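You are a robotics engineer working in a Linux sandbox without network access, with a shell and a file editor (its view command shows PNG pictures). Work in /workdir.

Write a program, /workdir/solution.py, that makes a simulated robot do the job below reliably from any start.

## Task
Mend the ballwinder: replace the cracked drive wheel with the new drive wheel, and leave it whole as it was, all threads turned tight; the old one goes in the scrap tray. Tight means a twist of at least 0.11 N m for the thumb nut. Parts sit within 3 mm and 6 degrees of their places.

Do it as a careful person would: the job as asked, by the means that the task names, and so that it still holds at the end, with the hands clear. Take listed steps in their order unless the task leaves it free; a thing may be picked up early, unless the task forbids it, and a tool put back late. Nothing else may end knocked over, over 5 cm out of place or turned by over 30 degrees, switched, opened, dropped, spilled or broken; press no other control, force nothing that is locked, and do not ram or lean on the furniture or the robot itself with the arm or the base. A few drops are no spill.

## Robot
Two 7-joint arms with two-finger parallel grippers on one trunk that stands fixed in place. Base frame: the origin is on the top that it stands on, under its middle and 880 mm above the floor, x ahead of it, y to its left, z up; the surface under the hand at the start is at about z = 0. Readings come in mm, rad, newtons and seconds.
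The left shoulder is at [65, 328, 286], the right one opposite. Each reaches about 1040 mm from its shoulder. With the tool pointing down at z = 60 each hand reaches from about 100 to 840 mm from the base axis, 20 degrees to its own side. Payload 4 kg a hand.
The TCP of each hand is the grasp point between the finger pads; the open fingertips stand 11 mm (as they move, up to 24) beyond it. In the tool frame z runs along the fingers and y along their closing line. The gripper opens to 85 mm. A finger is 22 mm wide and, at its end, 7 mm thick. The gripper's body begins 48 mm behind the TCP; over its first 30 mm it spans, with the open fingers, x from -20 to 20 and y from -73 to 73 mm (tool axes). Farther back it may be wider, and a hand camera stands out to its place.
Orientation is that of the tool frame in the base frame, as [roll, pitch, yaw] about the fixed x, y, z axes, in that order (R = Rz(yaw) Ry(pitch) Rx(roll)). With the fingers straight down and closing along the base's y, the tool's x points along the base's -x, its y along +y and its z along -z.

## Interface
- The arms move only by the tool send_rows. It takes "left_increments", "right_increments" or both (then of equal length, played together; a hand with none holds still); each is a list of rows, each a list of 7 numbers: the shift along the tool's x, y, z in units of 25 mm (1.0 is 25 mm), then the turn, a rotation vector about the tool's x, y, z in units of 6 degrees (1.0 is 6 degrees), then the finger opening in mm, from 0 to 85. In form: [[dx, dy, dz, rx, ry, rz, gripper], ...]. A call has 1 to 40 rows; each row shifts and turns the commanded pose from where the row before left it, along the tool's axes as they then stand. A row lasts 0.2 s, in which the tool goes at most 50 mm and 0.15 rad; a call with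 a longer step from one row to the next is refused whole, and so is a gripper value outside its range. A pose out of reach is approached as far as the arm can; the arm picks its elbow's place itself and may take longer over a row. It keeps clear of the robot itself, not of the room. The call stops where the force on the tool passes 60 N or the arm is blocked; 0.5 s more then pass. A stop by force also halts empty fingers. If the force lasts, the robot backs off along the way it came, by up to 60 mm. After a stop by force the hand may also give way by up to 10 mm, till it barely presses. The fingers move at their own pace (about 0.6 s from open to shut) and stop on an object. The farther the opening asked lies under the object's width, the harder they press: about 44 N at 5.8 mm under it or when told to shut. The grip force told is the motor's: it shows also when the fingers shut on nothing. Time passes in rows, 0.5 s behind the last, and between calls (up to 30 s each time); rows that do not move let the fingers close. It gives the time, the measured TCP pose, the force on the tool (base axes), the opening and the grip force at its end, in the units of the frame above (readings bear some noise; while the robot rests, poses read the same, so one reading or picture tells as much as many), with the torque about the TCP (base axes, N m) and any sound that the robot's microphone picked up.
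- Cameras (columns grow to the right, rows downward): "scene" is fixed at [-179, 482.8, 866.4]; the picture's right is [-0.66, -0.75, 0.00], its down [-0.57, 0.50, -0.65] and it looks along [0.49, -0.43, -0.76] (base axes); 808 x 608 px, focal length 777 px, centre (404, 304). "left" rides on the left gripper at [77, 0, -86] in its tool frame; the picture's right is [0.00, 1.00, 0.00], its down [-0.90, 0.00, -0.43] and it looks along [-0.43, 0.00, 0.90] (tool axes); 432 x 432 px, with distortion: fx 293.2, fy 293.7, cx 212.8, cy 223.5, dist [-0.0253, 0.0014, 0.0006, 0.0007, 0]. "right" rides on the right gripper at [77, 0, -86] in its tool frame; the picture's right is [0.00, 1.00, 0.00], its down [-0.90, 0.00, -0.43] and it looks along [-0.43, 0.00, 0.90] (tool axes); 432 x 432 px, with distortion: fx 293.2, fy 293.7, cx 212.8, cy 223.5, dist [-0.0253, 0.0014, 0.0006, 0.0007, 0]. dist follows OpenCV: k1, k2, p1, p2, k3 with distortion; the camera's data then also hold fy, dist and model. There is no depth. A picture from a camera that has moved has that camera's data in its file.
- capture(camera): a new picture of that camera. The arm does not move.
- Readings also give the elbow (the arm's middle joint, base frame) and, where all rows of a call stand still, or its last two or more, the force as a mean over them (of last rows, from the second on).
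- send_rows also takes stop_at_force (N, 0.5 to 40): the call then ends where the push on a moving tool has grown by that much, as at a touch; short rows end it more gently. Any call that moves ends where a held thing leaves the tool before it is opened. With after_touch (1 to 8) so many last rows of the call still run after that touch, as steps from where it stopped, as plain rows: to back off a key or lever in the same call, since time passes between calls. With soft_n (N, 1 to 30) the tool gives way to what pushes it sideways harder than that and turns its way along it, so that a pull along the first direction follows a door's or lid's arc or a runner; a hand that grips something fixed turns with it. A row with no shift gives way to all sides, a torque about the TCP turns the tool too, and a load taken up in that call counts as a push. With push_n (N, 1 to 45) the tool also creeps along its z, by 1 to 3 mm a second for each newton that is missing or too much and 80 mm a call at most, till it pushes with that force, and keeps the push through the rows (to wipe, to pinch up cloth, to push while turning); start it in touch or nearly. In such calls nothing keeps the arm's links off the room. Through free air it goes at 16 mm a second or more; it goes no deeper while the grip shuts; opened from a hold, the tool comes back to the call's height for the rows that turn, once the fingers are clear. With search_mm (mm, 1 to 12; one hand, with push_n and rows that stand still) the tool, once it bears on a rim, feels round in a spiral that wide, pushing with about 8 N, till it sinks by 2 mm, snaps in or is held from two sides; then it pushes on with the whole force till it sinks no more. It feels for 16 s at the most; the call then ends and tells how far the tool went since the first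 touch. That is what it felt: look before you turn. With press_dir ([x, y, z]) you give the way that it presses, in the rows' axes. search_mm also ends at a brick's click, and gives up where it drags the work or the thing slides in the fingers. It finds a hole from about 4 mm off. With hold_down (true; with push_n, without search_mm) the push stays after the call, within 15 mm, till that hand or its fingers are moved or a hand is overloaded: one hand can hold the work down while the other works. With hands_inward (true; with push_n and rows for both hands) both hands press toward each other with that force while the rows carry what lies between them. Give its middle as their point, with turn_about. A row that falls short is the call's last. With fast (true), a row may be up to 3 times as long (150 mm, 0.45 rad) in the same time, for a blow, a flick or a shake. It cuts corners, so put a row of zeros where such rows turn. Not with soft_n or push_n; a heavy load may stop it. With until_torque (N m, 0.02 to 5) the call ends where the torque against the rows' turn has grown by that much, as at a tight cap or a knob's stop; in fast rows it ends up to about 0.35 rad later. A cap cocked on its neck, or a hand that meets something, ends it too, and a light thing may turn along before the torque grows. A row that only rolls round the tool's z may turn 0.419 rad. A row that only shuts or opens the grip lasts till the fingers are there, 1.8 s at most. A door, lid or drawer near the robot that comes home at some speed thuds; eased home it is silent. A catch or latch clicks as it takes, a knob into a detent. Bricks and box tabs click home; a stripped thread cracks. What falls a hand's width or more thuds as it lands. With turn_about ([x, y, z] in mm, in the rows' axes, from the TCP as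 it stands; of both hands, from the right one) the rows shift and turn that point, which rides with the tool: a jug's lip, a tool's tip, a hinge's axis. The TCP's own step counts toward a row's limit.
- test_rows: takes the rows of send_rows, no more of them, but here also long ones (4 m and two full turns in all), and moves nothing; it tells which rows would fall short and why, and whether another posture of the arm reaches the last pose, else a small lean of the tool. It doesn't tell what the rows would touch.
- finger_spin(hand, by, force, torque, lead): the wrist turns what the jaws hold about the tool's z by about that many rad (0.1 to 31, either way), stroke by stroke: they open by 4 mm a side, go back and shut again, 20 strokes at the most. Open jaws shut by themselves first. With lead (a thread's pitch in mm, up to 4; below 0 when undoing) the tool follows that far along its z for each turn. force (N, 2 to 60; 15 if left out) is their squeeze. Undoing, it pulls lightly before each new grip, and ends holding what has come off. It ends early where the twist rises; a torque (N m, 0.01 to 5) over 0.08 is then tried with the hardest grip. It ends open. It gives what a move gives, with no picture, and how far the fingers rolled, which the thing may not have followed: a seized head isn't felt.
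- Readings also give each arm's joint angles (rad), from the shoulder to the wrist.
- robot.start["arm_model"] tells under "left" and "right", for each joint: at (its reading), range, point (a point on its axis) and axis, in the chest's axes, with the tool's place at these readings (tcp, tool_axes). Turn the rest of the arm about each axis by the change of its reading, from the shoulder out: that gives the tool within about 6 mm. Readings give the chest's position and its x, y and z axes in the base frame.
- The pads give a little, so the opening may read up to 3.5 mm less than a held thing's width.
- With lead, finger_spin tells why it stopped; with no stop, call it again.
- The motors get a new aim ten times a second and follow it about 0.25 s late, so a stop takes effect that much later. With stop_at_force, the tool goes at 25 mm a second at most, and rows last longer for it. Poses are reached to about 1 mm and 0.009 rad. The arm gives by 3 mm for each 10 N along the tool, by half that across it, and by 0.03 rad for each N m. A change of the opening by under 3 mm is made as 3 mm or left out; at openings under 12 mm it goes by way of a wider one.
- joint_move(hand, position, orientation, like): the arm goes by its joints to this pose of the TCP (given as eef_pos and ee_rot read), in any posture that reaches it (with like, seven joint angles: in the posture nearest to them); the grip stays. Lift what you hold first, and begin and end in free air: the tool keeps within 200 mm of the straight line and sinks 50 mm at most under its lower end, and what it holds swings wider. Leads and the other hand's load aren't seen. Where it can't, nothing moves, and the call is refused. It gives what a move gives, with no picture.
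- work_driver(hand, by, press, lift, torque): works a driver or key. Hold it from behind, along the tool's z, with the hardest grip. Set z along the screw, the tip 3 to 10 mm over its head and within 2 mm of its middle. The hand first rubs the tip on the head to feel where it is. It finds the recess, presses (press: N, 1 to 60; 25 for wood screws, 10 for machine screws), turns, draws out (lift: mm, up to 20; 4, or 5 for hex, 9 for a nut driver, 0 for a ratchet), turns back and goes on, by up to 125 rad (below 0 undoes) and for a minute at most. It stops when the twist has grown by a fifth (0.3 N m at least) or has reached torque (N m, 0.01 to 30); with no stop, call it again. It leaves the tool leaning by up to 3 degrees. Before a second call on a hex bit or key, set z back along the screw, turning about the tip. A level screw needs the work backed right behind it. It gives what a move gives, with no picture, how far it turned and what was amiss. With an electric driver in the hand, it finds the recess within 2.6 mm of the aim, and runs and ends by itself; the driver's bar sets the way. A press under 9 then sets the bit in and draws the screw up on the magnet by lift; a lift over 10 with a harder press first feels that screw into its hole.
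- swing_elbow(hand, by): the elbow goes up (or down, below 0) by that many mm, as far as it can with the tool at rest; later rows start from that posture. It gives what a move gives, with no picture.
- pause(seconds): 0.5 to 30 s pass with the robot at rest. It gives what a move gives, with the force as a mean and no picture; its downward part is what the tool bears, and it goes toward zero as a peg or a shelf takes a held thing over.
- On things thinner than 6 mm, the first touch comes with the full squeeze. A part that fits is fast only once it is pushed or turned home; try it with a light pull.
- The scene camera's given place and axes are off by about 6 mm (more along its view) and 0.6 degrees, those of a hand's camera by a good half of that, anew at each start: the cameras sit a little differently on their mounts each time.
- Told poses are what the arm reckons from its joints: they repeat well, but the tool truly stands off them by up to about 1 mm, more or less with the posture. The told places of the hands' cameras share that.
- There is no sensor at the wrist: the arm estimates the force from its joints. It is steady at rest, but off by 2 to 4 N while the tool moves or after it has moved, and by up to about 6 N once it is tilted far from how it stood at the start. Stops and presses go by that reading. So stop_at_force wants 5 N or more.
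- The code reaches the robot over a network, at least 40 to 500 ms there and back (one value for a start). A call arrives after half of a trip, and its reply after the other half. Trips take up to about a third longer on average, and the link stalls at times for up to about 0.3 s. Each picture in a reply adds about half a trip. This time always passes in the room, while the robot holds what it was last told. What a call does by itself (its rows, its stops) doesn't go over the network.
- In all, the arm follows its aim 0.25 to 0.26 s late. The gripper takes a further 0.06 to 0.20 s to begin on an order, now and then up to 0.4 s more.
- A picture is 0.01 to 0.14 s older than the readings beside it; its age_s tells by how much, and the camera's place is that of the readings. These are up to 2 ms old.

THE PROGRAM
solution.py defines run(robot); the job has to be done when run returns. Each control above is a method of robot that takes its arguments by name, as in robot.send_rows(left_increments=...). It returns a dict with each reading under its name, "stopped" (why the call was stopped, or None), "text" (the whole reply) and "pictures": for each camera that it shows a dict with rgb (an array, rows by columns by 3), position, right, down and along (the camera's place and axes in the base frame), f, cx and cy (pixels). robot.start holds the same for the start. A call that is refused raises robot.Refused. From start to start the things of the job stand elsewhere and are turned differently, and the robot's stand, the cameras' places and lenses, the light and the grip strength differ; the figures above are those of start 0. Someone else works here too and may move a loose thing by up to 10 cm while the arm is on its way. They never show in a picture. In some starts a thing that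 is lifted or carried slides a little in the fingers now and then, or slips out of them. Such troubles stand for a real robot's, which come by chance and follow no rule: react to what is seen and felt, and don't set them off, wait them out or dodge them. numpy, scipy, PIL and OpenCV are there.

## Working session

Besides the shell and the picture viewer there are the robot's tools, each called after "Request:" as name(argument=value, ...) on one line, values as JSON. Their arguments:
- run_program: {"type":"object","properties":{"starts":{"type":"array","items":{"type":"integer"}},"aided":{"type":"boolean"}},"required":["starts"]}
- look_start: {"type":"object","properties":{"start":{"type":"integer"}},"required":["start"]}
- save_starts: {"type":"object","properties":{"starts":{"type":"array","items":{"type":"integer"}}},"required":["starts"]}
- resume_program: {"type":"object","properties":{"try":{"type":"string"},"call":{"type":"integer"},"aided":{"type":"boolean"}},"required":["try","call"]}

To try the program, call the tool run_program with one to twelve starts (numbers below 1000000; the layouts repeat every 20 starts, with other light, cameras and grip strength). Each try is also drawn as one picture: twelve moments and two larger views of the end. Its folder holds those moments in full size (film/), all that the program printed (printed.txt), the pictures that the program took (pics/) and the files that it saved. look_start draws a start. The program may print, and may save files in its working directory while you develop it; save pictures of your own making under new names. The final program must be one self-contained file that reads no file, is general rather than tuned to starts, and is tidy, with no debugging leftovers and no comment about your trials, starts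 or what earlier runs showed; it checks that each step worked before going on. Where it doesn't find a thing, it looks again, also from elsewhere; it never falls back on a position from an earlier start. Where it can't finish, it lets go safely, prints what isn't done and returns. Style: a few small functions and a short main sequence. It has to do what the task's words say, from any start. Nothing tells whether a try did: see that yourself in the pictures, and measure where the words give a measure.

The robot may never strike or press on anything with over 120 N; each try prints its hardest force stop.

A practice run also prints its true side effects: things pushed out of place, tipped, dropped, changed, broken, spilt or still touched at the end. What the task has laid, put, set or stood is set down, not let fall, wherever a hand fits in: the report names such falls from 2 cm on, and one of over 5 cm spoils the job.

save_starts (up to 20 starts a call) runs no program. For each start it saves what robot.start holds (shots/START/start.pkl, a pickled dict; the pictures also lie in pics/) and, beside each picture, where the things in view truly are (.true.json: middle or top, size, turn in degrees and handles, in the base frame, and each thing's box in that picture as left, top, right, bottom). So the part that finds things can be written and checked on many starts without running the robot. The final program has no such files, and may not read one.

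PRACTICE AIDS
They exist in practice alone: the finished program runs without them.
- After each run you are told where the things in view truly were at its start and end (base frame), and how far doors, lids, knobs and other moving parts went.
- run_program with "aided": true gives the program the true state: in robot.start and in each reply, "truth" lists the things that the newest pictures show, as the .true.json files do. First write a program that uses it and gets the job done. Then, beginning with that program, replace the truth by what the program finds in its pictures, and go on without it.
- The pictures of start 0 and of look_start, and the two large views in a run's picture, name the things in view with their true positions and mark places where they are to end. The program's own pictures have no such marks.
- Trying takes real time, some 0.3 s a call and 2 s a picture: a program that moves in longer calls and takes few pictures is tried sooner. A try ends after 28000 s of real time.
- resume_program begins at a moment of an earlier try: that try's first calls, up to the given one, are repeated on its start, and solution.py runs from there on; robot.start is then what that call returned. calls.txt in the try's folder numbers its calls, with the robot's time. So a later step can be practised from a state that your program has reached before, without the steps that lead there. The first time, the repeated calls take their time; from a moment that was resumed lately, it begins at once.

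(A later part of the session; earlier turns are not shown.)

Request:
run_program(starts=[0,2,3,4,5,6,7,8,9,10,11,14], aided=true)

```text
start 0: the program crashed; ended at 30 s after 14 calls; force stops 0; side effects: none; picture: runs/016_start0/film.png
truly, at the start (base frame, mm): drive wheel middle [307.0, 340.0, 25.0], turned -8.0 degrees; winder bridge middle [254.0, 118.0, 69.0], turned -90.0 degrees; winder crank middle [246.0, 64.0, 99.0], turned -120.0 degrees; winder cone middle [254.0, 157.0, 119.0], turned -90.0 degrees; thumb nut middle [254.0, 80.0, 99.0], turned -90.0 degrees; cracked drive wheel middle [254.0, 80.0, 51.0], turned -90.0 degrees; scrap tray top [360.0, -205.0, 16.0], turned -90.0 degrees; paste dauber middle [500.0, 370.0, 30.0], turned 90.0 degrees; leaflet middle [580.0, -28.0, 133.0], turned -90.0 degrees; paste pot middle [510.0, 450.0, 15.0], turned -90.0 degrees; winder repair board middle [320.0, 115.0, 6.0], turned -90.0 degrees; ballwinder base middle [254.0, 115.0, 71.0], turned -90.0 degrees; scrap tray middle [360.0, -205.0, 25.0], turned -90.0 degrees; pattern weight middle [620.0, 520.0, 23.0], turned 90.0 degrees; card embosser crank middle [790.0, 338.0, 115.0], turned to 0.0 degrees (shut 0.0, open 360.0); pattern weight middle [620.0, 600.0, 23.0], turned 90.0 degrees
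truly, at the end (base frame, mm): drive wheel middle [307.0, 340.0, 25.0], turned -8.0 degrees; winder bridge middle [254.0, 118.0, 69.0], turned -90.0 degrees; winder crank middle [246.0, 64.0, 99.0], turned -120.0 degrees; winder cone middle [254.0, 157.0, 119.0], turned -90.0 degrees; thumb nut middle [254.0, 80.0, 99.0], turned -90.0 degrees; cracked drive wheel middle [254.0, 80.0, 51.0], turned -90.0 degrees; scrap tray top [360.0, -205.0, 16.0], turned -90.0 degrees; ballwinder base middle [254.0, 115.0, 71.0], turned -90.0 degrees; winder repair board middle [320.0, 115.0, 6.0], turned -90.0 degrees; paste dauber middle [500.0, 370.0, 30.0], turned 90.0 degrees; scrap tray middle [360.0, -205.0, 25.0], turned -90.0 degrees; paste pot middle [510.0, 450.0, 15.0], turned -90.0 degrees; leaflet middle [580.0, -28.0, 133.0], turned -90.0 degrees; pattern weight middle [620.0, 520.0, 23.0], turned 90.0 degrees; pattern weight middle [620.0, 600.0, 23.0], turned 90.0 degrees
truly, parts that move: card embosser crank turns from 0 (shut) to 360 (open) degrees: 0 at the start, 0 to 0 on the way, 0 at the end
Traceback (most recent call last):
  File "solution.py", line 1017, in run
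    try: _run(robot)
         ~~~~^^^^^^^
  File "solution.py", line 951, in run
    measure_winder(right)
    ~~~~~~~~~~~~~~^^^^^^^
  File "solution.py", line 994, in g
    r = f(*a, **k)
  File "solution.py", line 637, in measure_winder
    calibrate(hand, views, [bench.base, bench.old_wheel, bench.bridge, bench.cone, bench.nut])
    ~~~~~~~~~^^^^^^^^^^^^^^^^^^^^^^^^^^^^^^^^^^^^^^^^^^^^^^^^^^^^^^^^^^^^^^^^^^^^^^^^^^^^^^^^^
  File "solution.py", line 995, in g
    log("%5.0f v%03d %s" % (a[0].reading["time"], DEV["n"], name), *after(r, *a, **k))
    ~~~^^^^^^^^^^^^^^^^^^^^^^^^^^^^^^^^^^^^^^^^^^^^^^^^^^^^^^^^^^^^^^^^^^^^^^^^^^^^^^^
  File "solution.py", line 975, in log
    print(*a, file=DEV["log"], flush=True)
    ~~~~~^^^^^^^^^^^^^^^^^^^^^^^^^^^^^^^^^
TypeError: print() got an unexpected keyword argument 'file'

During handling of the above exception, another exception occurred:

Traceback (most recent call last):
  File "solution.py", line 1019, in run
    print(traceback.format_exc()[-500:])
    ~~~~~^^^^^^^^^^^^^^^^^^^^^^^^^^^^^^^
  File "solution.py", line 1024, in print
    log("   >>", *a)
    ~~~^^^^^^^^^^^^^
  File "solution.py", line 975, in log
    print(*a, file=DEV["log"], flush=True)
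    ~~~~~^^^^^^^^^^^^^^^^^^^^^^^^^^^^^^^^^
TypeError: print() got an unexpected keyword argument 'file'

start 2: the program crashed; ended at 36 s after 14 calls; force stops 0; side effects: none; picture: runs/016_start2/film.png
truly, at the start (base frame, mm): drive wheel middle [348.0, 255.0, 25.0], turned -34.0 degrees; winder bridge middle [254.0, -32.0, 69.0], turned -90.0 degrees; winder crank middle [246.0, -86.0, 99.0], turned -120.0 degrees; winder cone middle [254.0, 7.0, 119.0], turned -90.0 degrees; thumb nut middle [254.0, -70.0, 99.0], turned -90.0 degrees; cracked drive wheel middle [254.0, -70.0, 51.0], turned -90.0 degrees; scrap tray top [360.0, -355.0, 16.0], turned -90.0 degrees; paste dauber middle [500.0, 220.0, 30.0], turned 90.0 degrees; leaflet middle [580.0, -178.0, 133.0], turned -90.0 degrees; yellow t-shirt middle [589.0, -487.0, 38.0], its own corners (two of the hem, then the upper outer ends) [[508.0, -496.0, 6.0], [573.0, -482.0, 6.0], [638.0, -586.0, 6.0], [532.0, -420.0, 6.0]], the middle of its top edge [669.0, -509.0, 6.0], 19% lying open; scrap tray middle [360.0, -355.0, 25.0], turned -90.0 degrees; sewing basket middle [580.0, -502.0, 45.0], turned -90.0 degrees; paste pot middle [510.0, 300.0, 15.0], turned -90.0 degrees; winder repair board middle [320.0, -35.0, 6.0], turned -90.0 degrees; button press lever middle [842.0, -450.0, 302.0], turned to -55.0 degrees (shut -55.0, open -5.0); button press ram middle [790.0, -450.0, 111.0], slid to -0.0 (shut 0.0, open 44.0)
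truly, at the end (base frame, mm): drive wheel middle [348.0, 255.0, 25.0], turned -34.0 degrees; winder bridge middle [254.0, -32.0, 69.0], turned -90.0 degrees; winder crank middle [246.0, -86.0, 99.0], turned -120.0 degrees; winder cone middle [254.0, 7.0, 119.0], turned -90.0 degrees; thumb nut middle [254.0, -70.0, 99.0], turned -90.0 degrees; cracked drive wheel middle [254.0, -70.0, 51.0], turned -90.0 degrees; scrap tray top [360.0, -355.0, 16.0], turned -90.0 degrees; ballwinder base middle [254.0, -35.0, 71.0], turned -90.0 degrees; winder repair board middle [320.0, -35.0, 6.0], turned -90.0 degrees; scrap tray middle [360.0, -355.0, 25.0], turned -90.0 degrees; leaflet middle [580.0, -178.0, 133.0], turned -90.0 degrees; ink pad middle [300.0, 610.0, 8.0], turned -90.0 degrees; repair ticket middle [430.0, 610.0, 1.0], turned -90.0 degrees; paste pot middle [510.0, 300.0, 15.0], turned -90.0 degrees; paste dauber middle [500.0, 220.0, 30.0], turned 90.0 degrees; pattern weight middle [620.0, 450.0, 23.0], turned 90.0 degrees
truly, parts that move: button press lever turns from -55 (shut) to -5 (open) degrees: -55 at the start, -55 to -55 on the way, -55 at the end; button press ram slides from 0 (shut) to 44 (open) mm: -0 at the start, -0 to -0 on the way, -0 at the end; button press die tray slides from 0 (shut) to 85 (open) mm: 0 at the start, 0 to 0 on the way, 0 at the end
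Traceback (most recent call last):
  File "solution.py", line 1017, in run
    try: _run(robot)
         ~~~~^^^^^^^
  File "solution.py", line 951, in run
    measure_winder(right)
    ~~~~~~~~~~~~~~^^^^^^^
  File "solution.py", line 994, in g
    r = f(*a, **k)
  File "solution.py", line 637, in measure_winder
    calibrate(hand, views, [bench.base, bench.old_wheel, bench.bridge, bench.cone, bench.nut])
    ~~~~~~~~~^^^^^^^^^^^^^^^^^^^^^^^^^^^^^^^^^^^^^^^^^^^^^^^^^^^^^^^^^^^^^^^^^^^^^^^^^^^^^^^^^
  File "solution.py", line 995, in g
    log("%5.0f v%03d %s" % (a[0].reading["time"], DEV["n"], name), *after(r, *a, **k))
    ~~~^^^^^^^^^^^^^^^^^^^^^^^^^^^^^^^^^^^^^^^^^^^^^^^^^^^^^^^^^^^^^^^^^^^^^^^^^^^^^^^
  File "solution.py", line 975, in log
    print(*a, file=DEV["log"], flush=True)
    ~~~~~^^^^^^^^^^^^^^^^^^^^^^^^^^^^^^^^^
TypeError: print() got an unexpected keyword argument 'file'

During handling of the above exception, another exception occurred:

Traceback (most recent call last):
  File "solution.py", line 1019, in run
    print(traceback.format_exc()[-500:])
    ~~~~~^^^^^^^^^^^^^^^^^^^^^^^^^^^^^^^
  File "solution.py", line 1024, in print
    log("   >>", *a)
    ~~~^^^^^^^^^^^^^
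  File "solution.py", line 975, in log
    print(*a, file=DEV["log"], flush=True)
    ~~~~~^^^^^^^^^^^^^^^^^^^^^^^^^^^^^^^^^
TypeError: print() got an unexpected keyword argument 'file'

start 3: the program crashed; ended at 28 s after 14 calls; force stops 0; side effects: none; picture: runs/016_start3/film.png
truly, at the start (base frame, mm): drive wheel middle [275.0, 257.0, 25.0], turned -153.0 degrees; winder bridge middle [254.0, 18.0, 69.0], turned -90.0 degrees; winder crank middle [246.0, -36.0, 99.0], turned -120.0 degrees; winder cone middle [254.0, 57.0, 119.0], turned -90.0 degrees; thumb nut middle [254.0, -20.0, 99.0], turned -90.0 degrees; cracked drive wheel middle [254.0, -20.0, 51.0], turned -90.0 degrees; scrap tray top [360.0, -305.0, 16.0], turned -90.0 degrees; leaflet middle [580.0, -128.0, 133.0], turned -90.0 degrees; paste dauber middle [500.0, 270.0, 30.0], turned 90.0 degrees; scrap tray middle [360.0, -305.0, 25.0], turned -90.0 degrees; paste pot middle [510.0, 350.0, 15.0], turned -90.0 degrees; winder repair board middle [320.0, 15.0, 6.0], turned -90.0 degrees; ballwinder base middle [254.0, 15.0, 71.0], turned -90.0 degrees
truly, at the end (base frame, mm): drive wheel middle [275.0, 257.0, 25.0], turned -153.0 degrees; winder bridge middle [254.0, 18.0, 69.0], turned -90.0 degrees; winder crank middle [246.0, -36.0, 99.0], turned -120.0 degrees; winder cone middle [254.0, 57.0, 119.0], turned -90.0 degrees; thumb nut middle [254.0, -20.0, 99.0], turned -90.0 degrees; cracked drive wheel middle [254.0, -20.0, 51.0], turned -90.0 degrees; scrap tray top [360.0, -305.0, 16.0], turned -90.0 degrees; ballwinder base middle [254.0, 15.0, 71.0], turned -90.0 degrees; winder repair board middle [320.0, 15.0, 6.0], turned -90.0 degrees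; scrap tray middle [360.0, -305.0, 25.0], turned -90.0 degrees; leaflet middle [580.0, -128.0, 133.0], turned -90.0 degrees; paste pot middle [510.0, 350.0, 15.0], turned -90.0 degrees; paste dauber middle [500.0, 270.0, 30.0], turned 90.0 degrees; ink pad middle [299.0, 660.0, 8.0], turned -90.0 degrees; repair ticket middle [430.0, 660.0, 1.0], turned -90.0 degrees; pattern weight middle [620.0, 420.0, 23.0], turned 90.0 degrees
Traceback (most recent call last):
  File "solution.py", line 1017, in run
    try: _run(robot)
         ~~~~^^^^^^^
  File "solution.py", line 951, in run
    measure_winder(right)
    ~~~~~~~~~~~~~~^^^^^^^
  File "solution.py", line 994, in g
    r = f(*a, **k)
  File "solution.py", line 637, in measure_winder
    calibrate(hand, views, [bench.base, bench.old_wheel, bench.bridge, bench.cone, bench.nut])
    ~~~~~~~~~^^^^^^^^^^^^^^^^^^^^^^^^^^^^^^^^^^^^^^^^^^^^^^^^^^^^^^^^^^^^^^^^^^^^^^^^^^^^^^^^^
  File "solution.py", line 995, in g
    log("%5.0f v%03d %s" % (a[0].reading["time"], DEV["n"], name), *after(r, *a, **k))
    ~~~^^^^^^^^^^^^^^^^^^^^^^^^^^^^^^^^^^^^^^^^^^^^^^^^^^^^^^^^^^^^^^^^^^^^^^^^^^^^^^^
  File "solution.py", line 975, in log
    print(*a, file=DEV["log"], flush=True)
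    ~~~~~^^^^^^^^^^^^^^^^^^^^^^^^^^^^^^^^^
TypeError: print() got an unexpected keyword argument 'file'

During handling of the above exception, another exception occurred:

Traceback (most recent call last):
  File "solution.py", line 1019, in run
    print(traceback.format_exc()[-500:])
    ~~~~~^^^^^^^^^^^^^^^^^^^^^^^^^^^^^^^
  File "solution.py", line 1024, in print
    log("   >>", *a)
    ~~~^^^^^^^^^^^^^
  File "solution.py", line 975, in log
    print(*a, file=DEV["log"], flush=True)
    ~~~~~^^^^^^^^^^^^^^^^^^^^^^^^^^^^^^^^^
TypeError: print() got an unexpected keyword argument 'file'

start 4: the program crashed; ended at 28 s after 14 calls; force stops 0; side effects: none; picture: runs/016_start4/film.png
truly, at the start (base frame, mm): drive wheel middle [322.0, 293.0, 25.0], turned -49.0 degrees; winder bridge middle [254.0, 68.0, 69.0], turned -90.0 degrees; winder crank middle [246.0, 14.0, 99.0], turned -120.0 degrees; winder cone middle [254.0, 107.0, 119.0], turned -90.0 degrees; thumb nut middle [254.0, 30.0, 99.0], turned -90.0 degrees; cracked drive wheel middle [254.0, 30.0, 51.0], turned -90.0 degrees; scrap tray top [360.0, -255.0, 16.0], turned -90.0 degrees; leaflet middle [580.0, -78.0, 133.0], turned -90.0 degrees; paste dauber middle [500.0, 320.0, 30.0], turned 90.0 degrees; scrap tray middle [360.0, -255.0, 25.0], turned -90.0 degrees; paste pot middle [510.0, 400.0, 15.0], turned -90.0 degrees; winder repair board middle [320.0, 65.0, 6.0], turned -90.0 degrees; ballwinder base middle [254.0, 65.0, 71.0], turned -90.0 degrees; yellow t-shirt middle [589.0, -387.0, 38.0], its own corners (two of the hem, then the upper outer ends) [[508.0, -396.0, 6.0], [573.0, -382.0, 6.0], [638.0, -486.0, 6.0], [532.0, -320.0, 6.0]], the middle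 of its top edge [669.0, -409.0, 6.0], 19% lying open; sewing basket middle [580.0, -402.0, 45.0], turned -90.0 degrees; pattern weight middle [620.0, 470.0, 23.0], turned 90.0 degrees
truly, at the end (base frame, mm): drive wheel middle [322.0, 293.0, 25.0], turned -49.0 degrees; winder bridge middle [254.0, 68.0, 69.0], turned -90.0 degrees; winder crank middle [246.0, 14.0, 99.0], turned -120.0 degrees; winder cone middle [254.0, 107.0, 119.0], turned -90.0 degrees; thumb nut middle [254.0, 30.0, 99.0], turned -90.0 degrees; cracked drive wheel middle [254.0, 30.0, 51.0], turned -90.0 degrees; scrap tray top [360.0, -255.0, 16.0], turned -90.0 degrees; ballwinder base middle [254.0, 65.0, 71.0], turned -90.0 degrees; winder repair board middle [320.0, 65.0, 6.0], turned -90.0 degrees; scrap tray middle [360.0, -255.0, 25.0], turned -90.0 degrees; paste pot middle [510.0, 400.0, 15.0], turned -90.0 degrees; leaflet middle [580.0, -78.0, 133.0], turned -90.0 degrees; paste dauber middle [500.0, 320.0, 30.0], turned 90.0 degrees; ink pad middle [299.0, 710.0, 8.0], turned -90.0 degrees; packing table top center drawer middle [141.0, 50.0, -203.0], slid to 0.0 (shut 0.0, open 288.0); pattern weight middle [620.0, 470.0, 23.0], turned 90.0 degrees
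truly, parts that move: packing table top center drawer slides from 0 (shut) to 288 (open) mm: 0 at the start, 0 to 0 on the way, 0 at the end
Traceback (most recent call last):
  File "solution.py", line 1017, in run
    try: _run(robot)
         ~~~~^^^^^^^
  File "solution.py", line 951, in run
    measure_winder(right)
    ~~~~~~~~~~~~~~^^^^^^^
  File "solution.py", line 994, in g
    r = f(*a, **k)
  File "solution.py", line 637, in measure_winder
    calibrate(hand, views, [bench.base, bench.old_wheel, bench.bridge, bench.cone, bench.nut])
    ~~~~~~~~~^^^^^^^^^^^^^^^^^^^^^^^^^^^^^^^^^^^^^^^^^^^^^^^^^^^^^^^^^^^^^^^^^^^^^^^^^^^^^^^^^
  File "solution.py", line 995, in g
    log("%5.0f v%03d %s" % (a[0].reading["time"], DEV["n"], name), *after(r, *a, **k))
    ~~~^^^^^^^^^^^^^^^^^^^^^^^^^^^^^^^^^^^^^^^^^^^^^^^^^^^^^^^^^^^^^^^^^^^^^^^^^^^^^^^
  File "solution.py", line 975, in log
    print(*a, file=DEV["log"], flush=True)
    ~~~~~^^^^^^^^^^^^^^^^^^^^^^^^^^^^^^^^^
TypeError: print() got an unexpected keyword argument 'file'

During handling of the above exception, another exception occurred:

Traceback (most recent call last):
  File "solution.py", line 1019, in run
    print(traceback.format_exc()[-500:])
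    ~~~~~^^^^^^^^^^^^^^^^^^^^^^^^^^^^^^^
  File "solution.py", line 1024, in print
    log("   >>", *a)
    ~~~^^^^^^^^^^^^^
  File "solution.py", line 975, in log
    print(*a, file=DEV["log"], flush=True)
    ~~~~~^^^^^^^^^^^^^^^^^^^^^^^^^^^^^^^^^
TypeError: print() got an unexpected keyword argument 'file'

start 5: the program crashed; ended at 33 s after 16 calls; force stops 0; side effects: none; picture: runs/016_start5/film.png
truly, at the start (base frame, mm): drive wheel middle [233.0, 310.0, 25.0], turned 147.0 degrees; winder bridge middle [204.0, 68.0, 69.0], turned -90.0 degrees; winder crank middle [196.0, 14.0, 99.0], turned -120.0 degrees; winder cone middle [204.0, 107.0, 119.0], turned -90.0 degrees; thumb nut middle [204.0, 30.0, 99.0], turned -90.0 degrees; cracked drive wheel middle [204.0, 30.0, 51.0], turned -90.0 degrees; scrap tray top [310.0, -255.0, 16.0], turned -90.0 degrees; paste dauber middle [450.0, 320.0, 30.0], turned 90.0 degrees; leaflet middle [530.0, -78.0, 133.0], turned -90.0 degrees; paste pot middle [460.0, 400.0, 15.0], turned -90.0 degrees; winder repair board middle [270.0, 65.0, 6.0], turned -90.0 degrees; ballwinder base middle [204.0, 65.0, 71.0], turned -90.0 degrees; scrap tray middle [310.0, -255.0, 25.0], turned -90.0 degrees; card embosser crank middle [740.0, 288.0, 115.0], turned to 0.0 degrees (shut 0.0, open 360.0); pattern weight middle [570.0, 470.0, 23.0], turned 90.0 degrees; card embosser roller yoke middle [740.0, 150.0, 91.0], slid to 0.0 (shut 0.0, open 4.0)
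truly, at the end (base frame, mm): drive wheel middle [233.0, 310.0, 25.0], turned 147.0 degrees; winder bridge middle [204.0, 68.0, 69.0], turned -90.0 degrees; winder crank middle [196.0, 14.0, 99.0], turned -120.0 degrees; winder cone middle [204.0, 107.0, 119.0], turned -90.0 degrees; thumb nut middle [204.0, 30.0, 99.0], turned -90.0 degrees; cracked drive wheel middle [204.0, 30.0, 51.0], turned -90.0 degrees; ballwinder base middle [204.0, 65.0, 71.0], turned -90.0 degrees; winder repair board middle [270.0, 65.0, 6.0], turned -90.0 degrees; paste pot middle [460.0, 400.0, 15.0], turned -90.0 degrees; paste dauber middle [450.0, 320.0, 30.0], turned 90.0 degrees; scrap tray middle [310.0, -255.0, 25.0], turned -90.0 degrees; leaflet middle [530.0, -78.0, 133.0], turned -90.0 degrees; pattern weight middle [570.0, 470.0, 23.0], turned 90.0 degrees; pattern weight middle [570.0, 550.0, 23.0], turned 90.0 degrees
truly, parts that move: card embosser crank turns from 0 (shut) to 360 (open) degrees: 0 at the start, 0 to 0 on the way, 0 at the end; card embosser roller yoke slides from 0 (shut) to 4 (open) mm: 0 at the start, 0 to 0 on the way, 0 at the end
Traceback (most recent call last):
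  File "solution.py", line 1017, in run
    try: _run(robot)
         ~~~~^^^^^^^
  File "solution.py", line 951, in run
    measure_winder(right)
    ~~~~~~~~~~~~~~^^^^^^^
  File "solution.py", line 994, in g
    r = f(*a, **k)
  File "solution.py", line 637, in measure_winder
    calibrate(hand, views, [bench.base, bench.old_wheel, bench.bridge, bench.cone, bench.nut])
    ~~~~~~~~~^^^^^^^^^^^^^^^^^^^^^^^^^^^^^^^^^^^^^^^^^^^^^^^^^^^^^^^^^^^^^^^^^^^^^^^^^^^^^^^^^
  File "solution.py", line 995, in g
    log("%5.0f v%03d %s" % (a[0].reading["time"], DEV["n"], name), *after(r, *a, **k))
    ~~~^^^^^^^^^^^^^^^^^^^^^^^^^^^^^^^^^^^^^^^^^^^^^^^^^^^^^^^^^^^^^^^^^^^^^^^^^^^^^^^
  File "solution.py", line 975, in log
    print(*a, file=DEV["log"], flush=True)
    ~~~~~^^^^^^^^^^^^^^^^^^^^^^^^^^^^^^^^^
TypeError: print() got an unexpected keyword argument 'file'

During handling of the above exception, another exception occurred:

Traceback (most recent call last):
  File "solution.py", line 1019, in run
    print(traceback.format_exc()[-500:])
    ~~~~~^^^^^^^^^^^^^^^^^^^^^^^^^^^^^^^
  File "solution.py", line 1024, in print
    log("   >>", *a)
    ~~~^^^^^^^^^^^^^
  File "solution.py", line 975, in log
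    print(*a, file=DEV["log"], flush=True)
    ~~~~~^^^^^^^^^^^^^^^^^^^^^^^^^^^^^^^^^
TypeError: print() got an unexpected keyword argument 'file'

start 6: the program crashed; ended at 30 s after 14 calls; force stops 0; side effects: none; picture: runs/016_start6/film.png
truly, at the start (base frame, mm): drive wheel middle [359.0, 313.0, 25.0], turned 139.0 degrees; winder bridge middle [254.0, 68.0, 69.0], turned -90.0 degrees; winder crank middle [246.0, 14.0, 99.0], turned -120.0 degrees; winder cone middle [254.0, 107.0, 119.0], turned -90.0 degrees; thumb nut middle [254.0, 30.0, 99.0], turned -90.0 degrees; cracked drive wheel middle [254.0, 30.0, 51.0], turned -90.0 degrees; scrap tray top [360.0, -255.0, 16.0], turned -90.0 degrees; leaflet middle [580.0, -78.0, 133.0], turned -90.0 degrees; paste dauber middle [500.0, 320.0, 30.0], turned 90.0 degrees; ballwinder base middle [254.0, 65.0, 71.0], turned -90.0 degrees; scrap tray middle [360.0, -255.0, 25.0], turned -90.0 degrees; winder repair board middle [320.0, 65.0, 6.0], turned -90.0 degrees; paste pot middle [510.0, 400.0, 15.0], turned -90.0 degrees
truly, at the end (base frame, mm): drive wheel middle [359.0, 313.0, 25.0], turned 139.0 degrees; winder bridge middle [254.0, 68.0, 69.0], turned -90.0 degrees; winder crank middle [246.0, 14.0, 99.0], turned -120.0 degrees; winder cone middle [254.0, 107.0, 119.0], turned -90.0 degrees; thumb nut middle [254.0, 30.0, 99.0], turned -90.0 degrees; cracked drive wheel middle [254.0, 30.0, 51.0], turned -90.0 degrees; scrap tray top [360.0, -255.0, 16.0], turned -90.0 degrees; ballwinder base middle [254.0, 65.0, 71.0], turned -90.0 degrees; winder repair board middle [320.0, 65.0, 6.0], turned -90.0 degrees; scrap tray middle [360.0, -255.0, 25.0], turned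 -90.0 degrees; leaflet middle [580.0, -78.0, 133.0], turned -90.0 degrees; paste pot middle [510.0, 400.0, 15.0], turned -90.0 degrees; paste dauber middle [500.0, 320.0, 30.0], turned 90.0 degrees; ink pad middle [299.0, 710.0, 8.0], turned -90.0 degrees; packing table top center drawer middle [141.0, 50.0, -203.0], slid to 0.0 (shut 0.0, open 288.0); pattern weight middle [620.0, 470.0, 23.0], turned 90.0 degrees
truly, parts that move: packing table top center drawer slides from 0 (shut) to 288 (open) mm: 0 at the start, 0 to 0 on the way, 0 at the end
Traceback (most recent call last):
  File "solution.py", line 1017, in run
    try: _run(robot)
         ~~~~^^^^^^^
  File "solution.py", line 951, in run
    measure_winder(right)
    ~~~~~~~~~~~~~~^^^^^^^
  File "solution.py", line 994, in g
    r = f(*a, **k)
  File "solution.py", line 637, in measure_winder
    calibrate(hand, views, [bench.base, bench.old_wheel, bench.bridge, bench.cone, bench.nut])
    ~~~~~~~~~^^^^^^^^^^^^^^^^^^^^^^^^^^^^^^^^^^^^^^^^^^^^^^^^^^^^^^^^^^^^^^^^^^^^^^^^^^^^^^^^^
  File "solution.py", line 995, in g
    log("%5.0f v%03d %s" % (a[0].reading["time"], DEV["n"], name), *after(r, *a, **k))
    ~~~^^^^^^^^^^^^^^^^^^^^^^^^^^^^^^^^^^^^^^^^^^^^^^^^^^^^^^^^^^^^^^^^^^^^^^^^^^^^^^^
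  File "solution.py", line 975, in log
    print(*a, file=DEV["log"], flush=True)
    ~~~~~^^^^^^^^^^^^^^^^^^^^^^^^^^^^^^^^^
TypeError: print() got an unexpected keyword argument 'file'

During handling of the above exception, another exception occurred:

Traceback (most recent call last):
  File "solution.py", line 1019, in run
    print(traceback.format_exc()[-500:])
    ~~~~~^^^^^^^^^^^^^^^^^^^^^^^^^^^^^^^
  File "solution.py", line 1024, in print
    log("   >>", *a)
    ~~~^^^^^^^^^^^^^
  File "solution.py", line 975, in log
    print(*a, file=DEV["log"], flush=True)
    ~~~~~^^^^^^^^^^^^^^^^^^^^^^^^^^^^^^^^^
TypeError: print() got an unexpected keyword argument 'file'

start 7: the program crashed; ended at 26 s after 14 calls; force stops 0; side effects: none; picture: runs/016_start7/film.png
truly, at the start (base frame, mm): drive wheel middle [324.0, 273.0, 25.0], turned -104.0 degrees; winder bridge middle [254.0, -32.0, 69.0], turned -90.0 degrees; winder crank middle [246.0, -86.0, 99.0], turned -120.0 degrees; winder cone middle [254.0, 7.0, 119.0], turned -90.0 degrees; thumb nut middle [254.0, -70.0, 99.0], turned -90.0 degrees; cracked drive wheel middle [254.0, -70.0, 51.0], turned -90.0 degrees; scrap tray top [360.0, -355.0, 16.0], turned -90.0 degrees; scrap tray middle [360.0, -355.0, 25.0], turned -90.0 degrees; leaflet middle [594.0, -173.0, 133.0], turned -93.0 degrees; yellow t-shirt middle [589.0, -487.0, 38.0], its own corners (two of the hem, then the upper outer ends) [[508.0, -496.0, 6.0], [573.0, -482.0, 6.0], [638.0, -586.0, 6.0], [532.0, -420.0, 6.0]], the middle of its top edge [669.0, -509.0, 6.0], 19% lying open; sewing basket middle [580.0, -502.0, 45.0], turned -90.0 degrees; paste dauber middle [500.0, 220.0, 30.0], turned 90.0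 degrees; bag sealer plug middle [393.0, -670.0, 85.0], turned -90.0 degrees; winder repair board middle [320.0, -35.0, 6.0], turned -90.0 degrees; button press ram middle [790.0, -450.0, 111.0], slid to -0.0 (shut 0.0, open 44.0); ballwinder base middle [254.0, -35.0, 71.0], turned -90.0 degrees
truly, at the end (base frame, mm): drive wheel middle [324.0, 273.0, 25.0], turned -104.0 degrees; winder bridge middle [254.0, -32.0, 69.0], turned -90.0 degrees; winder crank middle [246.0, -86.0, 99.0], turned -120.0 degrees; winder cone middle [254.0, 7.0, 119.0], turned -90.0 degrees; thumb nut middle [254.0, -70.0, 99.0], turned -90.0 degrees; cracked drive wheel middle [254.0, -70.0, 51.0], turned -90.0 degrees; scrap tray top [360.0, -355.0, 16.0], turned -90.0 degrees; ballwinder base middle [254.0, -35.0, 71.0], turned -90.0 degrees; winder repair board middle [320.0, -35.0, 6.0], turned -90.0 degrees; scrap tray middle [360.0, -355.0, 25.0], turned -90.0 degrees; ink pad middle [300.0, 610.0, 8.0], turned -90.0 degrees; leaflet middle [594.0, -173.0, 133.0], turned -93.0 degrees; repair ticket middle [430.0, 610.0, 1.0], turned -90.0 degrees; paste pot middle [510.0, 300.0, 15.0], turned -90.0 degrees; paste dauber middle [500.0, 220.0, 30.0], turned 90.0 degrees; pattern weight middle [620.0, 450.0, 23.0], turned 90.0 degrees
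truly, parts that move: button press ram slides from 0 (shut) to 44 (open) mm: -0 at the start, -0 to -0 on the way, -0 at the end; button press lever turns from -55 (shut) to -5 (open) degrees: -55 at the start, -55 to -55 on the way, -55 at the end
Traceback (most recent call last):
  File "solution.py", line 1017, in run
    try: _run(robot)
         ~~~~^^^^^^^
  File "solution.py", line 951, in run
    measure_winder(right)
    ~~~~~~~~~~~~~~^^^^^^^
  File "solution.py", line 994, in g
    r = f(*a, **k)
  File "solution.py", line 637, in measure_winder
    calibrate(hand, views, [bench.base, bench.old_wheel, bench.bridge, bench.cone, bench.nut])
    ~~~~~~~~~^^^^^^^^^^^^^^^^^^^^^^^^^^^^^^^^^^^^^^^^^^^^^^^^^^^^^^^^^^^^^^^^^^^^^^^^^^^^^^^^^
  File "solution.py", line 995, in g
    log("%5.0f v%03d %s" % (a[0].reading["time"], DEV["n"], name), *after(r, *a, **k))
    ~~~^^^^^^^^^^^^^^^^^^^^^^^^^^^^^^^^^^^^^^^^^^^^^^^^^^^^^^^^^^^^^^^^^^^^^^^^^^^^^^^
  File "solution.py", line 975, in log
    print(*a, file=DEV["log"], flush=True)
    ~~~~~^^^^^^^^^^^^^^^^^^^^^^^^^^^^^^^^^
TypeError: print() got an unexpected keyword argument 'file'

During handling of the above exception, another exception occurred:

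Traceback (most recent call last):
  File "solution.py", line 1019, in run
    print(traceback.format_exc()[-500:])
    ~~~~~^^^^^^^^^^^^^^^^^^^^^^^^^^^^^^^
  File "solution.py", line 1024, in print
    log("   >>", *a)
    ~~~^^^^^^^^^^^^^
  File "solution.py", line 975, in log
    print(*a, file=DEV["log"], flush=True)
    ~~~~~^^^^^^^^^^^^^^^^^^^^^^^^^^^^^^^^^
TypeError: print() got an unexpected keyword argument 'file'

start 8: the program crashed; ended at 32 s after 14 calls; force stops 0; side effects: none; picture: runs/016_start8/film.png
truly, at the start (base frame, mm): drive wheel middle [279.0, 265.0, 25.0], turned 7.0 degrees; winder bridge middle [254.0, 68.0, 69.0], turned -90.0 degrees; winder crank middle [246.0, 14.0, 99.0], turned -120.0 degrees; winder cone middle [254.0, 107.0, 119.0], turned -90.0 degrees; thumb nut middle [254.0, 30.0, 99.0], turned -90.0 degrees; cracked drive wheel middle [254.0, 30.0, 51.0], turned -90.0 degrees; scrap tray top [360.0, -255.0, 16.0], turned -90.0 degrees; leaflet middle [580.0, -78.0, 133.0], turned -90.0 degrees; scrap tray middle [360.0, -255.0, 25.0], turned -90.0 degrees; winder repair board middle [320.0, 65.0, 6.0], turned -90.0 degrees; paste dauber middle [500.0, 320.0, 30.0], turned 90.0 degrees; ballwinder base middle [254.0, 65.0, 71.0], turned -90.0 degrees; paste pot middle [510.0, 400.0, 15.0], turned -90.0 degrees; yellow t-shirt middle [589.0, -387.0, 38.0], its own corners (two of the hem, then the upper outer ends) [[508.0, -396.0, 6.0], [573.0, -382.0, 6.0], [638.0, -486.0, 6.0], [532.0, -320.0, 6.0]], the middle of its top edge [669.0, -409.0, 6.0], 19% lying open; sewing basket middle [580.0, -402.0, 45.0], turned -90.0 degrees
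truly, at the end (base frame, mm): drive wheel middle [279.0, 265.0, 25.0], turned 7.0 degrees; winder bridge middle [254.0, 68.0, 69.0], turned -90.0 degrees; winder crank middle [246.0, 14.0, 99.0], turned -120.0 degrees; winder cone middle [254.0, 107.0, 119.0], turned -90.0 degrees; thumb nut middle [254.0, 30.0, 99.0], turned -90.0 degrees; cracked drive wheel middle [254.0, 30.0, 51.0], turned -90.0 degrees; scrap tray top [360.0, -255.0, 16.0], turned -90.0 degrees; ballwinder base middle [254.0, 65.0, 71.0], turned -90.0 degrees; winder repair board middle [320.0, 65.0, 6.0], turned -90.0 degrees; scrap tray middle [360.0, -255.0, 25.0], turned -90.0 degrees; paste pot middle [510.0, 400.0, 15.0], turned -90.0 degrees; leaflet middle [580.0, -78.0, 133.0], turned -90.0 degrees; paste dauber middle [500.0, 320.0, 30.0], turned 90.0 degrees; packing table top center drawer middle [141.0, 50.0, -203.0], slid to 0.0 (shut 0.0, open 288.0); pattern weight middle [620.0, 470.0, 23.0], turned 90.0 degrees; pattern weight middle [620.0, 550.0, 23.0], turned 90.0 degrees
truly, parts that move: packing table top center drawer slides from 0 (shut) to 288 (open) mm: 0 at the start, 0 to 0 on the way, 0 at the end
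Traceback (most recent call last):
  File "solution.py", line 1017, in run
    try: _run(robot)
         ~~~~^^^^^^^
  File "solution.py", line 951, in run
    measure_winder(right)
    ~~~~~~~~~~~~~~^^^^^^^
  File "solution.py", line 994, in g
    r = f(*a, **k)
  File "solution.py", line 637, in measure_winder
    calibrate(hand, views, [bench.base, bench.old_wheel, bench.bridge, bench.cone, bench.nut])
    ~~~~~~~~~^^^^^^^^^^^^^^^^^^^^^^^^^^^^^^^^^^^^^^^^^^^^^^^^^^^^^^^^^^^^^^^^^^^^^^^^^^^^^^^^^
  File "solution.py", line 995, in g
    log("%5.0f v%03d %s" % (a[0].reading["time"], DEV["n"], name), *after(r, *a, **k))
    ~~~^^^^^^^^^^^^^^^^^^^^^^^^^^^^^^^^^^^^^^^^^^^^^^^^^^^^^^^^^^^^^^^^^^^^^^^^^^^^^^^
  File "solution.py", line 975, in log
    print(*a, file=DEV["log"], flush=True)
    ~~~~~^^^^^^^^^^^^^^^^^^^^^^^^^^^^^^^^^
TypeError: print() got an unexpected keyword argument 'file'

During handling of the above exception, another exception occurred:

Traceback (most recent call last):
  File "solution.py", line 1019, in run
    print(traceback.format_exc()[-500:])
    ~~~~~^^^^^^^^^^^^^^^^^^^^^^^^^^^^^^^
  File "solution.py", line 1024, in print
    log("   >>", *a)
    ~~~^^^^^^^^^^^^^
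  File "solution.py", line 975, in log
    print(*a, file=DEV["log"], flush=True)
    ~~~~~^^^^^^^^^^^^^^^^^^^^^^^^^^^^^^^^^
TypeError: print() got an unexpected keyword argument 'file'

start 9: the program crashed; ended at 26 s after 14 calls; force stops 0; side effects: none; picture: runs/016_start9/film.png
truly, at the start (base frame, mm): drive wheel middle [322.0, 307.0, 25.0], turned -90.0 degrees; winder bridge middle [254.0, 18.0, 69.0], turned -90.0 degrees; winder crank middle [246.0, -36.0, 99.0], turned -120.0 degrees; winder cone middle [254.0, 57.0, 119.0], turned -90.0 degrees; thumb nut middle [254.0, -20.0, 99.0], turned -90.0 degrees; cracked drive wheel middle [254.0, -20.0, 51.0], turned -90.0 degrees; scrap tray top [360.0, -305.0, 16.0], turned -90.0 degrees; leaflet middle [580.0, -128.0, 133.0], turned -90.0 degrees; paste dauber middle [500.0, 270.0, 30.0], turned 90.0 degrees; winder repair board middle [320.0, 15.0, 6.0], turned -90.0 degrees; paste pot middle [510.0, 350.0, 15.0], turned -90.0 degrees; ballwinder base middle [254.0, 15.0, 71.0], turned -90.0 degrees; scrap tray middle [360.0, -305.0, 25.0], turned -90.0 degrees; card embosser crank middle [790.0, 238.0, 115.0], turned to 0.0 degrees (shut 0.0, open 360.0); card embosser roller yoke middle [790.0, 100.0, 91.0], slid to 0.0 (shut 0.0, open 4.0); pattern weight middle [620.0, 420.0, 23.0], turned 90.0 degrees
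truly, at the end (base frame, mm): drive wheel middle [322.0, 307.0, 25.0], turned -90.0 degrees; winder bridge middle [254.0, 18.0, 69.0], turned -90.0 degrees; winder crank middle [246.0, -36.0, 99.0], turned -120.0 degrees; winder cone middle [254.0, 57.0, 119.0], turned -90.0 degrees; thumb nut middle [254.0, -20.0, 99.0], turned -90.0 degrees; cracked drive wheel middle [254.0, -20.0, 51.0], turned -90.0 degrees; scrap tray top [360.0, -305.0, 16.0], turned -90.0 degrees; ballwinder base middle [254.0, 15.0, 71.0], turned -90.0 degrees; winder repair board middle [320.0, 15.0, 6.0], turned -90.0 degrees; scrap tray middle [360.0, -305.0, 25.0], turned -90.0 degrees; leaflet middle [580.0, -128.0, 133.0], turned -90.0 degrees; paste pot middle [510.0, 350.0, 15.0], turned -90.0 degrees; paste dauber middle [500.0, 270.0, 30.0], turned 90.0 degrees; pattern weight middle [620.0, 420.0, 23.0], turned 90.0 degrees; pattern weight middle [620.0, 500.0, 23.0], turned 90.0 degrees
truly, parts that move: card embosser crank turns from 0 (shut) to 360 (open) degrees: 0 at the start, 0 to 0 on the way, 0 at the end; card embosser roller yoke slides from 0 (shut) to 4 (open) mm: 0 at the start, 0 to 0 on the way, 0 at the end
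Traceback (most recent call last):
  File "solution.py", line 1017, in run
    try: _run(robot)
         ~~~~^^^^^^^
  File "solution.py", line 951, in run
    measure_winder(right)
    ~~~~~~~~~~~~~~^^^^^^^
  File "solution.py", line 994, in g
    r = f(*a, **k)
  File "solution.py", line 637, in measure_winder
    calibrate(hand, views, [bench.base, bench.old_wheel, bench.bridge, bench.cone, bench.nut])
    ~~~~~~~~~^^^^^^^^^^^^^^^^^^^^^^^^^^^^^^^^^^^^^^^^^^^^^^^^^^^^^^^^^^^^^^^^^^^^^^^^^^^^^^^^^
  File "solution.py", line 995, in g
    log("%5.0f v%03d %s" % (a[0].reading["time"], DEV["n"], name), *after(r, *a, **k))
    ~~~^^^^^^^^^^^^^^^^^^^^^^^^^^^^^^^^^^^^^^^^^^^^^^^^^^^^^^^^^^^^^^^^^^^^^^^^^^^^^^^
  File "solution.py", line 975, in log
    print(*a, file=DEV["log"], flush=True)
    ~~~~~^^^^^^^^^^^^^^^^^^^^^^^^^^^^^^^^^
TypeError: print() got an unexpected keyword argument 'file'

During handling of the above exception, another exception occurred:

Traceback (most recent call last):
  File "solution.py", line 1019, in run
    print(traceback.format_exc()[-500:])
    ~~~~~^^^^^^^^^^^^^^^^^^^^^^^^^^^^^^^
  File "solution.py", line 1024, in print
    log("   >>", *a)
    ~~~^^^^^^^^^^^^^
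  File "solution.py", line 975, in log
    print(*a, file=DEV["log"], flush=True)
    ~~~~~^^^^^^^^^^^^^^^^^^^^^^^^^^^^^^^^^
TypeError: print() got an unexpected keyword argument 'file'

start 10: the program crashed; ended at 25 s after 14 calls; force stops 0; side effects: none; picture: runs/016_start10/film.png
truly, at the start (base frame, mm): drive wheel middle [340.0, 354.0, 25.0], turned 100.0 degrees; winder bridge middle [254.0, 68.0, 69.0], turned -90.0 degrees; winder crank middle [246.0, 14.0, 99.0], turned -120.0 degrees; winder cone middle [254.0, 107.0, 119.0], turned -90.0 degrees; thumb nut middle [254.0, 30.0, 99.0], turned -90.0 degrees; cracked drive wheel middle [254.0, 30.0, 51.0], turned -90.0 degrees; scrap tray top [360.0, -255.0, 16.0], turned -90.0 degrees; leaflet middle [580.0, -78.0, 133.0], turned -90.0 degrees; paste dauber middle [500.0, 320.0, 30.0], turned 90.0 degrees; winder repair board middle [320.0, 65.0, 6.0], turned -90.0 degrees; ballwinder base middle [254.0, 65.0, 71.0], turned -90.0 degrees; paste pot middle [510.0, 400.0, 15.0], turned -90.0 degrees; scrap tray middle [360.0, -255.0, 25.0], turned -90.0 degrees; card embosser crank middle [790.0, 288.0, 115.0], turned to 0.0 degrees (shut 0.0, open 360.0); pattern weight middle [620.0, 470.0, 23.0], turned 90.0 degrees
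truly, at the end (base frame, mm): drive wheel middle [340.0, 354.0, 25.0], turned 100.0 degrees; winder bridge middle [254.0, 68.0, 69.0], turned -90.0 degrees; winder crank middle [246.0, 14.0, 99.0], turned -120.0 degrees; winder cone middle [254.0, 107.0, 119.0], turned -90.0 degrees; thumb nut middle [254.0, 30.0, 99.0], turned -90.0 degrees; cracked drive wheel middle [254.0, 30.0, 51.0], turned -90.0 degrees; scrap tray top [360.0, -255.0, 16.0], turned -90.0 degrees; ballwinder base middle [254.0, 65.0, 71.0], turned -90.0 degrees; winder repair board middle [320.0, 65.0, 6.0], turned -90.0 degrees; scrap tray middle [360.0, -255.0, 25.0], turned -90.0 degrees; paste pot middle [510.0, 400.0, 15.0], turned -90.0 degrees; leaflet middle [580.0, -78.0, 133.0], turned -90.0 degrees; paste dauber middle [500.0, 320.0, 30.0], turned 90.0 degrees; pattern weight middle [620.0, 470.0, 23.0], turned 90.0 degrees; pattern weight middle [620.0, 550.0, 23.0], turned 90.0 degrees
truly, parts that move: card embosser crank turns from 0 (shut) to 360 (open) degrees: 0 at the start, 0 to 0 on the way, 0 at the end
Traceback (most recent call last):
  File "solution.py", line 1017, in run
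    try: _run(robot)
         ~~~~^^^^^^^
  File "solution.py", line 951, in run
    measure_winder(right)
    ~~~~~~~~~~~~~~^^^^^^^
  File "solution.py", line 994, in g
    r = f(*a, **k)
  File "solution.py", line 637, in measure_winder
    calibrate(hand, views, [bench.base, bench.old_wheel, bench.bridge, bench.cone, bench.nut])
    ~~~~~~~~~^^^^^^^^^^^^^^^^^^^^^^^^^^^^^^^^^^^^^^^^^^^^^^^^^^^^^^^^^^^^^^^^^^^^^^^^^^^^^^^^^
  File "solution.py", line 995, in g
    log("%5.0f v%03d %s" % (a[0].reading["time"], DEV["n"], name), *after(r, *a, **k))
    ~~~^^^^^^^^^^^^^^^^^^^^^^^^^^^^^^^^^^^^^^^^^^^^^^^^^^^^^^^^^^^^^^^^^^^^^^^^^^^^^^^
  File "solution.py", line 975, in log
    print(*a, file=DEV["log"], flush=True)
    ~~~~~^^^^^^^^^^^^^^^^^^^^^^^^^^^^^^^^^
TypeError: print() got an unexpected keyword argument 'file'

During handling of the above exception, another exception occurred:

Traceback (most recent call last):
  File "solution.py", line 1019, in run
    print(traceback.format_exc()[-500:])
    ~~~~~^^^^^^^^^^^^^^^^^^^^^^^^^^^^^^^
  File "solution.py", line 1024, in print
    log("   >>", *a)
    ~~~^^^^^^^^^^^^^
  File "solution.py", line 975, in log
    print(*a, file=DEV["log"], flush=True)
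    ~~~~~^^^^^^^^^^^^^^^^^^^^^^^^^^^^^^^^^
TypeError: print() got an unexpected keyword argument 'file'

start 11: the program crashed; ended at 34 s after 14 calls; force stops 0; side effects: none; picture: runs/016_start11/film.png
truly, at the start (base frame, mm): drive wheel middle [309.0, 307.0, 25.0], turned -34.0 degrees; winder bridge middle [254.0, 68.0, 69.0], turned -90.0 degrees; winder crank middle [246.0, 14.0, 99.0], turned -120.0 degrees; winder cone middle [254.0, 107.0, 119.0], turned -90.0 degrees; thumb nut middle [254.0, 30.0, 99.0], turned -90.0 degrees; cracked drive wheel middle [254.0, 30.0, 51.0], turned -90.0 degrees; scrap tray top [360.0, -255.0, 16.0], turned -90.0 degrees; leaflet middle [592.0, -68.0, 133.0], turned -90.0 degrees; paste dauber middle [500.0, 320.0, 30.0], turned 90.0 degrees; paste pot middle [510.0, 400.0, 15.0], turned -90.0 degrees; scrap tray middle [360.0, -255.0, 25.0], turned -90.0 degrees; winder repair board middle [320.0, 65.0, 6.0], turned -90.0 degrees; ballwinder base middle [254.0, 65.0, 71.0], turned -90.0 degrees
truly, at the end (base frame, mm): drive wheel middle [309.0, 307.0, 25.0], turned -34.0 degrees; winder bridge middle [254.0, 68.0, 69.0], turned -90.0 degrees; winder crank middle [246.0, 14.0, 99.0], turned -120.0 degrees; winder cone middle [254.0, 107.0, 119.0], turned -90.0 degrees; thumb nut middle [254.0, 30.0, 99.0], turned -90.0 degrees; cracked drive wheel middle [254.0, 30.0, 51.0], turned -90.0 degrees; scrap tray top [360.0, -255.0, 16.0], turned -90.0 degrees; ballwinder base middle [254.0, 65.0, 71.0], turned -90.0 degrees; winder repair board middle [320.0, 65.0, 6.0], turned -90.0 degrees; scrap tray middle [360.0, -255.0, 25.0], turned -90.0 degrees; paste pot middle [510.0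, 400.0, 15.0], turned -90.0 degrees; paste dauber middle [500.0, 320.0, 30.0], turned 90.0 degrees; leaflet middle [592.0, -68.0, 133.0], turned -90.0 degrees; ink pad middle [300.0, 710.0, 8.0], turned -90.0 degrees; packing table top center drawer middle [141.0, 50.0, -203.0], slid to 0.0 (shut 0.0, open 288.0); pattern weight middle [620.0, 470.0, 23.0], turned 90.0 degrees
truly, parts that move: packing table top center drawer slides from 0 (shut) to 288 (open) mm: 0 at the start, 0 to 0 on the way, 0 at the end
Traceback (most recent call last):
  File "solution.py", line 1017, in run
    try: _run(robot)
         ~~~~^^^^^^^
  File "solution.py", line 951, in run
    measure_winder(right)
    ~~~~~~~~~~~~~~^^^^^^^
  File "solution.py", line 994, in g
    r = f(*a, **k)
  File "solution.py", line 637, in measure_winder
    calibrate(hand, views, [bench.base, bench.old_wheel, bench.bridge, bench.cone, bench.nut])
    ~~~~~~~~~^^^^^^^^^^^^^^^^^^^^^^^^^^^^^^^^^^^^^^^^^^^^^^^^^^^^^^^^^^^^^^^^^^^^^^^^^^^^^^^^^
  File "solution.py", line 995, in g
    log("%5.0f v%03d %s" % (a[0].reading["time"], DEV["n"], name), *after(r, *a, **k))
    ~~~^^^^^^^^^^^^^^^^^^^^^^^^^^^^^^^^^^^^^^^^^^^^^^^^^^^^^^^^^^^^^^^^^^^^^^^^^^^^^^^
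  File "solution.py", line 975, in log
    print(*a, file=DEV["log"], flush=True)
    ~~~~~^^^^^^^^^^^^^^^^^^^^^^^^^^^^^^^^^
TypeError: print() got an unexpected keyword argument 'file'

During handling of the above exception, another exception occurred:

Traceback (most recent call last):
  File "solution.py", line 1019, in run
    print(traceback.format_exc()[-500:])
    ~~~~~^^^^^^^^^^^^^^^^^^^^^^^^^^^^^^^
  File "solution.py", line 1024, in print
    log("   >>", *a)
    ~~~^^^^^^^^^^^^^
  File "solution.py", line 975, in log
    print(*a, file=DEV["log"], flush=True)
    ~~~~~^^^^^^^^^^^^^^^^^^^^^^^^^^^^^^^^^
TypeError: print() got an unexpected keyword argument 'file'

start 14: the program crashed; ended at 40 s after 14 calls; force stops 0; side effects: none; picture: runs/016_start14/film.png
truly, at the start (base frame, mm): drive wheel middle [354.0, 433.0, 25.0], turned 93.0 degrees; winder bridge middle [254.0, 118.0, 69.0], turned -90.0 degrees; winder crank middle [246.0, 64.0, 99.0], turned -120.0 degrees; winder cone middle [254.0, 157.0, 119.0], turned -90.0 degrees; thumb nut middle [254.0, 80.0, 99.0], turned -90.0 degrees; cracked drive wheel middle [254.0, 80.0, 51.0], turned -90.0 degrees; scrap tray top [360.0, -205.0, 16.0], turned -90.0 degrees; leaflet middle [580.0, -28.0, 133.0], turned -90.0 degrees; winder repair board middle [320.0, 115.0, 6.0], turned -90.0 degrees; ballwinder base middle [254.0, 115.0, 71.0], turned -90.0 degrees; paste pot middle [510.0, 450.0, 15.0], turned -90.0 degrees; paste dauber middle [500.0, 370.0, 30.0], turned 90.0 degrees; scrap tray middle [360.0, -205.0, 25.0], turned -90.0 degrees; pattern weight middle [620.0, 520.0, 23.0], turned 90.0 degrees; pattern weight middle [620.0, 600.0, 23.0], turned 90.0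 degrees; pattern weight middle [620.0, 680.0, 23.0], turned 90.0 degrees
truly, at the end (base frame, mm): drive wheel middle [354.0, 433.0, 25.0], turned 93.0 degrees; winder bridge middle [254.0, 118.0, 69.0], turned -90.0 degrees; winder crank middle [246.0, 64.0, 99.0], turned -120.0 degrees; winder cone middle [254.0, 157.0, 119.0], turned -90.0 degrees; thumb nut middle [254.0, 80.0, 99.0], turned -90.0 degrees; cracked drive wheel middle [254.0, 80.0, 51.0], turned -90.0 degrees; ballwinder base middle [254.0, 115.0, 71.0], turned -90.0 degrees; winder repair board middle [320.0, 115.0, 6.0], turned -90.0 degrees; scrap tray middle [360.0, -205.0, 25.0], turned -90.0 degrees; paste dauber middle [500.0, 370.0, 30.0], turned 90.0 degrees; paste pot middle [510.0, 450.0, 15.0], turned -90.0 degrees; leaflet middle [580.0, -28.0, 133.0], turned -90.0 degrees; pattern weight middle [620.0, 520.0, 23.0], turned 90.0 degrees; pattern weight middle [620.0, 600.0, 23.0], turned 90.0 degrees
Traceback (most recent call last):
  File "solution.py", line 1017, in run
    try: _run(robot)
         ~~~~^^^^^^^
  File "solution.py", line 951, in run
    measure_winder(right)
    ~~~~~~~~~~~~~~^^^^^^^
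  File "solution.py", line 994, in g
    r = f(*a, **k)
  File "solution.py", line 637, in measure_winder
    calibrate(hand, views, [bench.base, bench.old_wheel, bench.bridge, bench.cone, bench.nut])
    ~~~~~~~~~^^^^^^^^^^^^^^^^^^^^^^^^^^^^^^^^^^^^^^^^^^^^^^^^^^^^^^^^^^^^^^^^^^^^^^^^^^^^^^^^^
  File "solution.py", line 995, in g
    log("%5.0f v%03d %s" % (a[0].reading["time"], DEV["n"], name), *after(r, *a, **k))
    ~~~^^^^^^^^^^^^^^^^^^^^^^^^^^^^^^^^^^^^^^^^^^^^^^^^^^^^^^^^^^^^^^^^^^^^^^^^^^^^^^^
  File "solution.py", line 975, in log
    print(*a, file=DEV["log"], flush=True)
    ~~~~~^^^^^^^^^^^^^^^^^^^^^^^^^^^^^^^^^
TypeError: print() got an unexpected keyword argument 'file'

During handling of the above exception, another exception occurred:

Traceback (most recent call last):
  File "solution.py", line 1019, in run
    print(traceback.format_exc()[-500:])
    ~~~~~^^^^^^^^^^^^^^^^^^^^^^^^^^^^^^^
  File "solution.py", line 1024, in print
    log("   >>", *a)
    ~~~^^^^^^^^^^^^^
  File "solution.py", line 975, in log
    print(*a, file=DEV["log"], flush=True)
    ~~~~~^^^^^^^^^^^^^^^^^^^^^^^^^^^^^^^^^
TypeError: print() got an unexpected keyword argument 'file'
```

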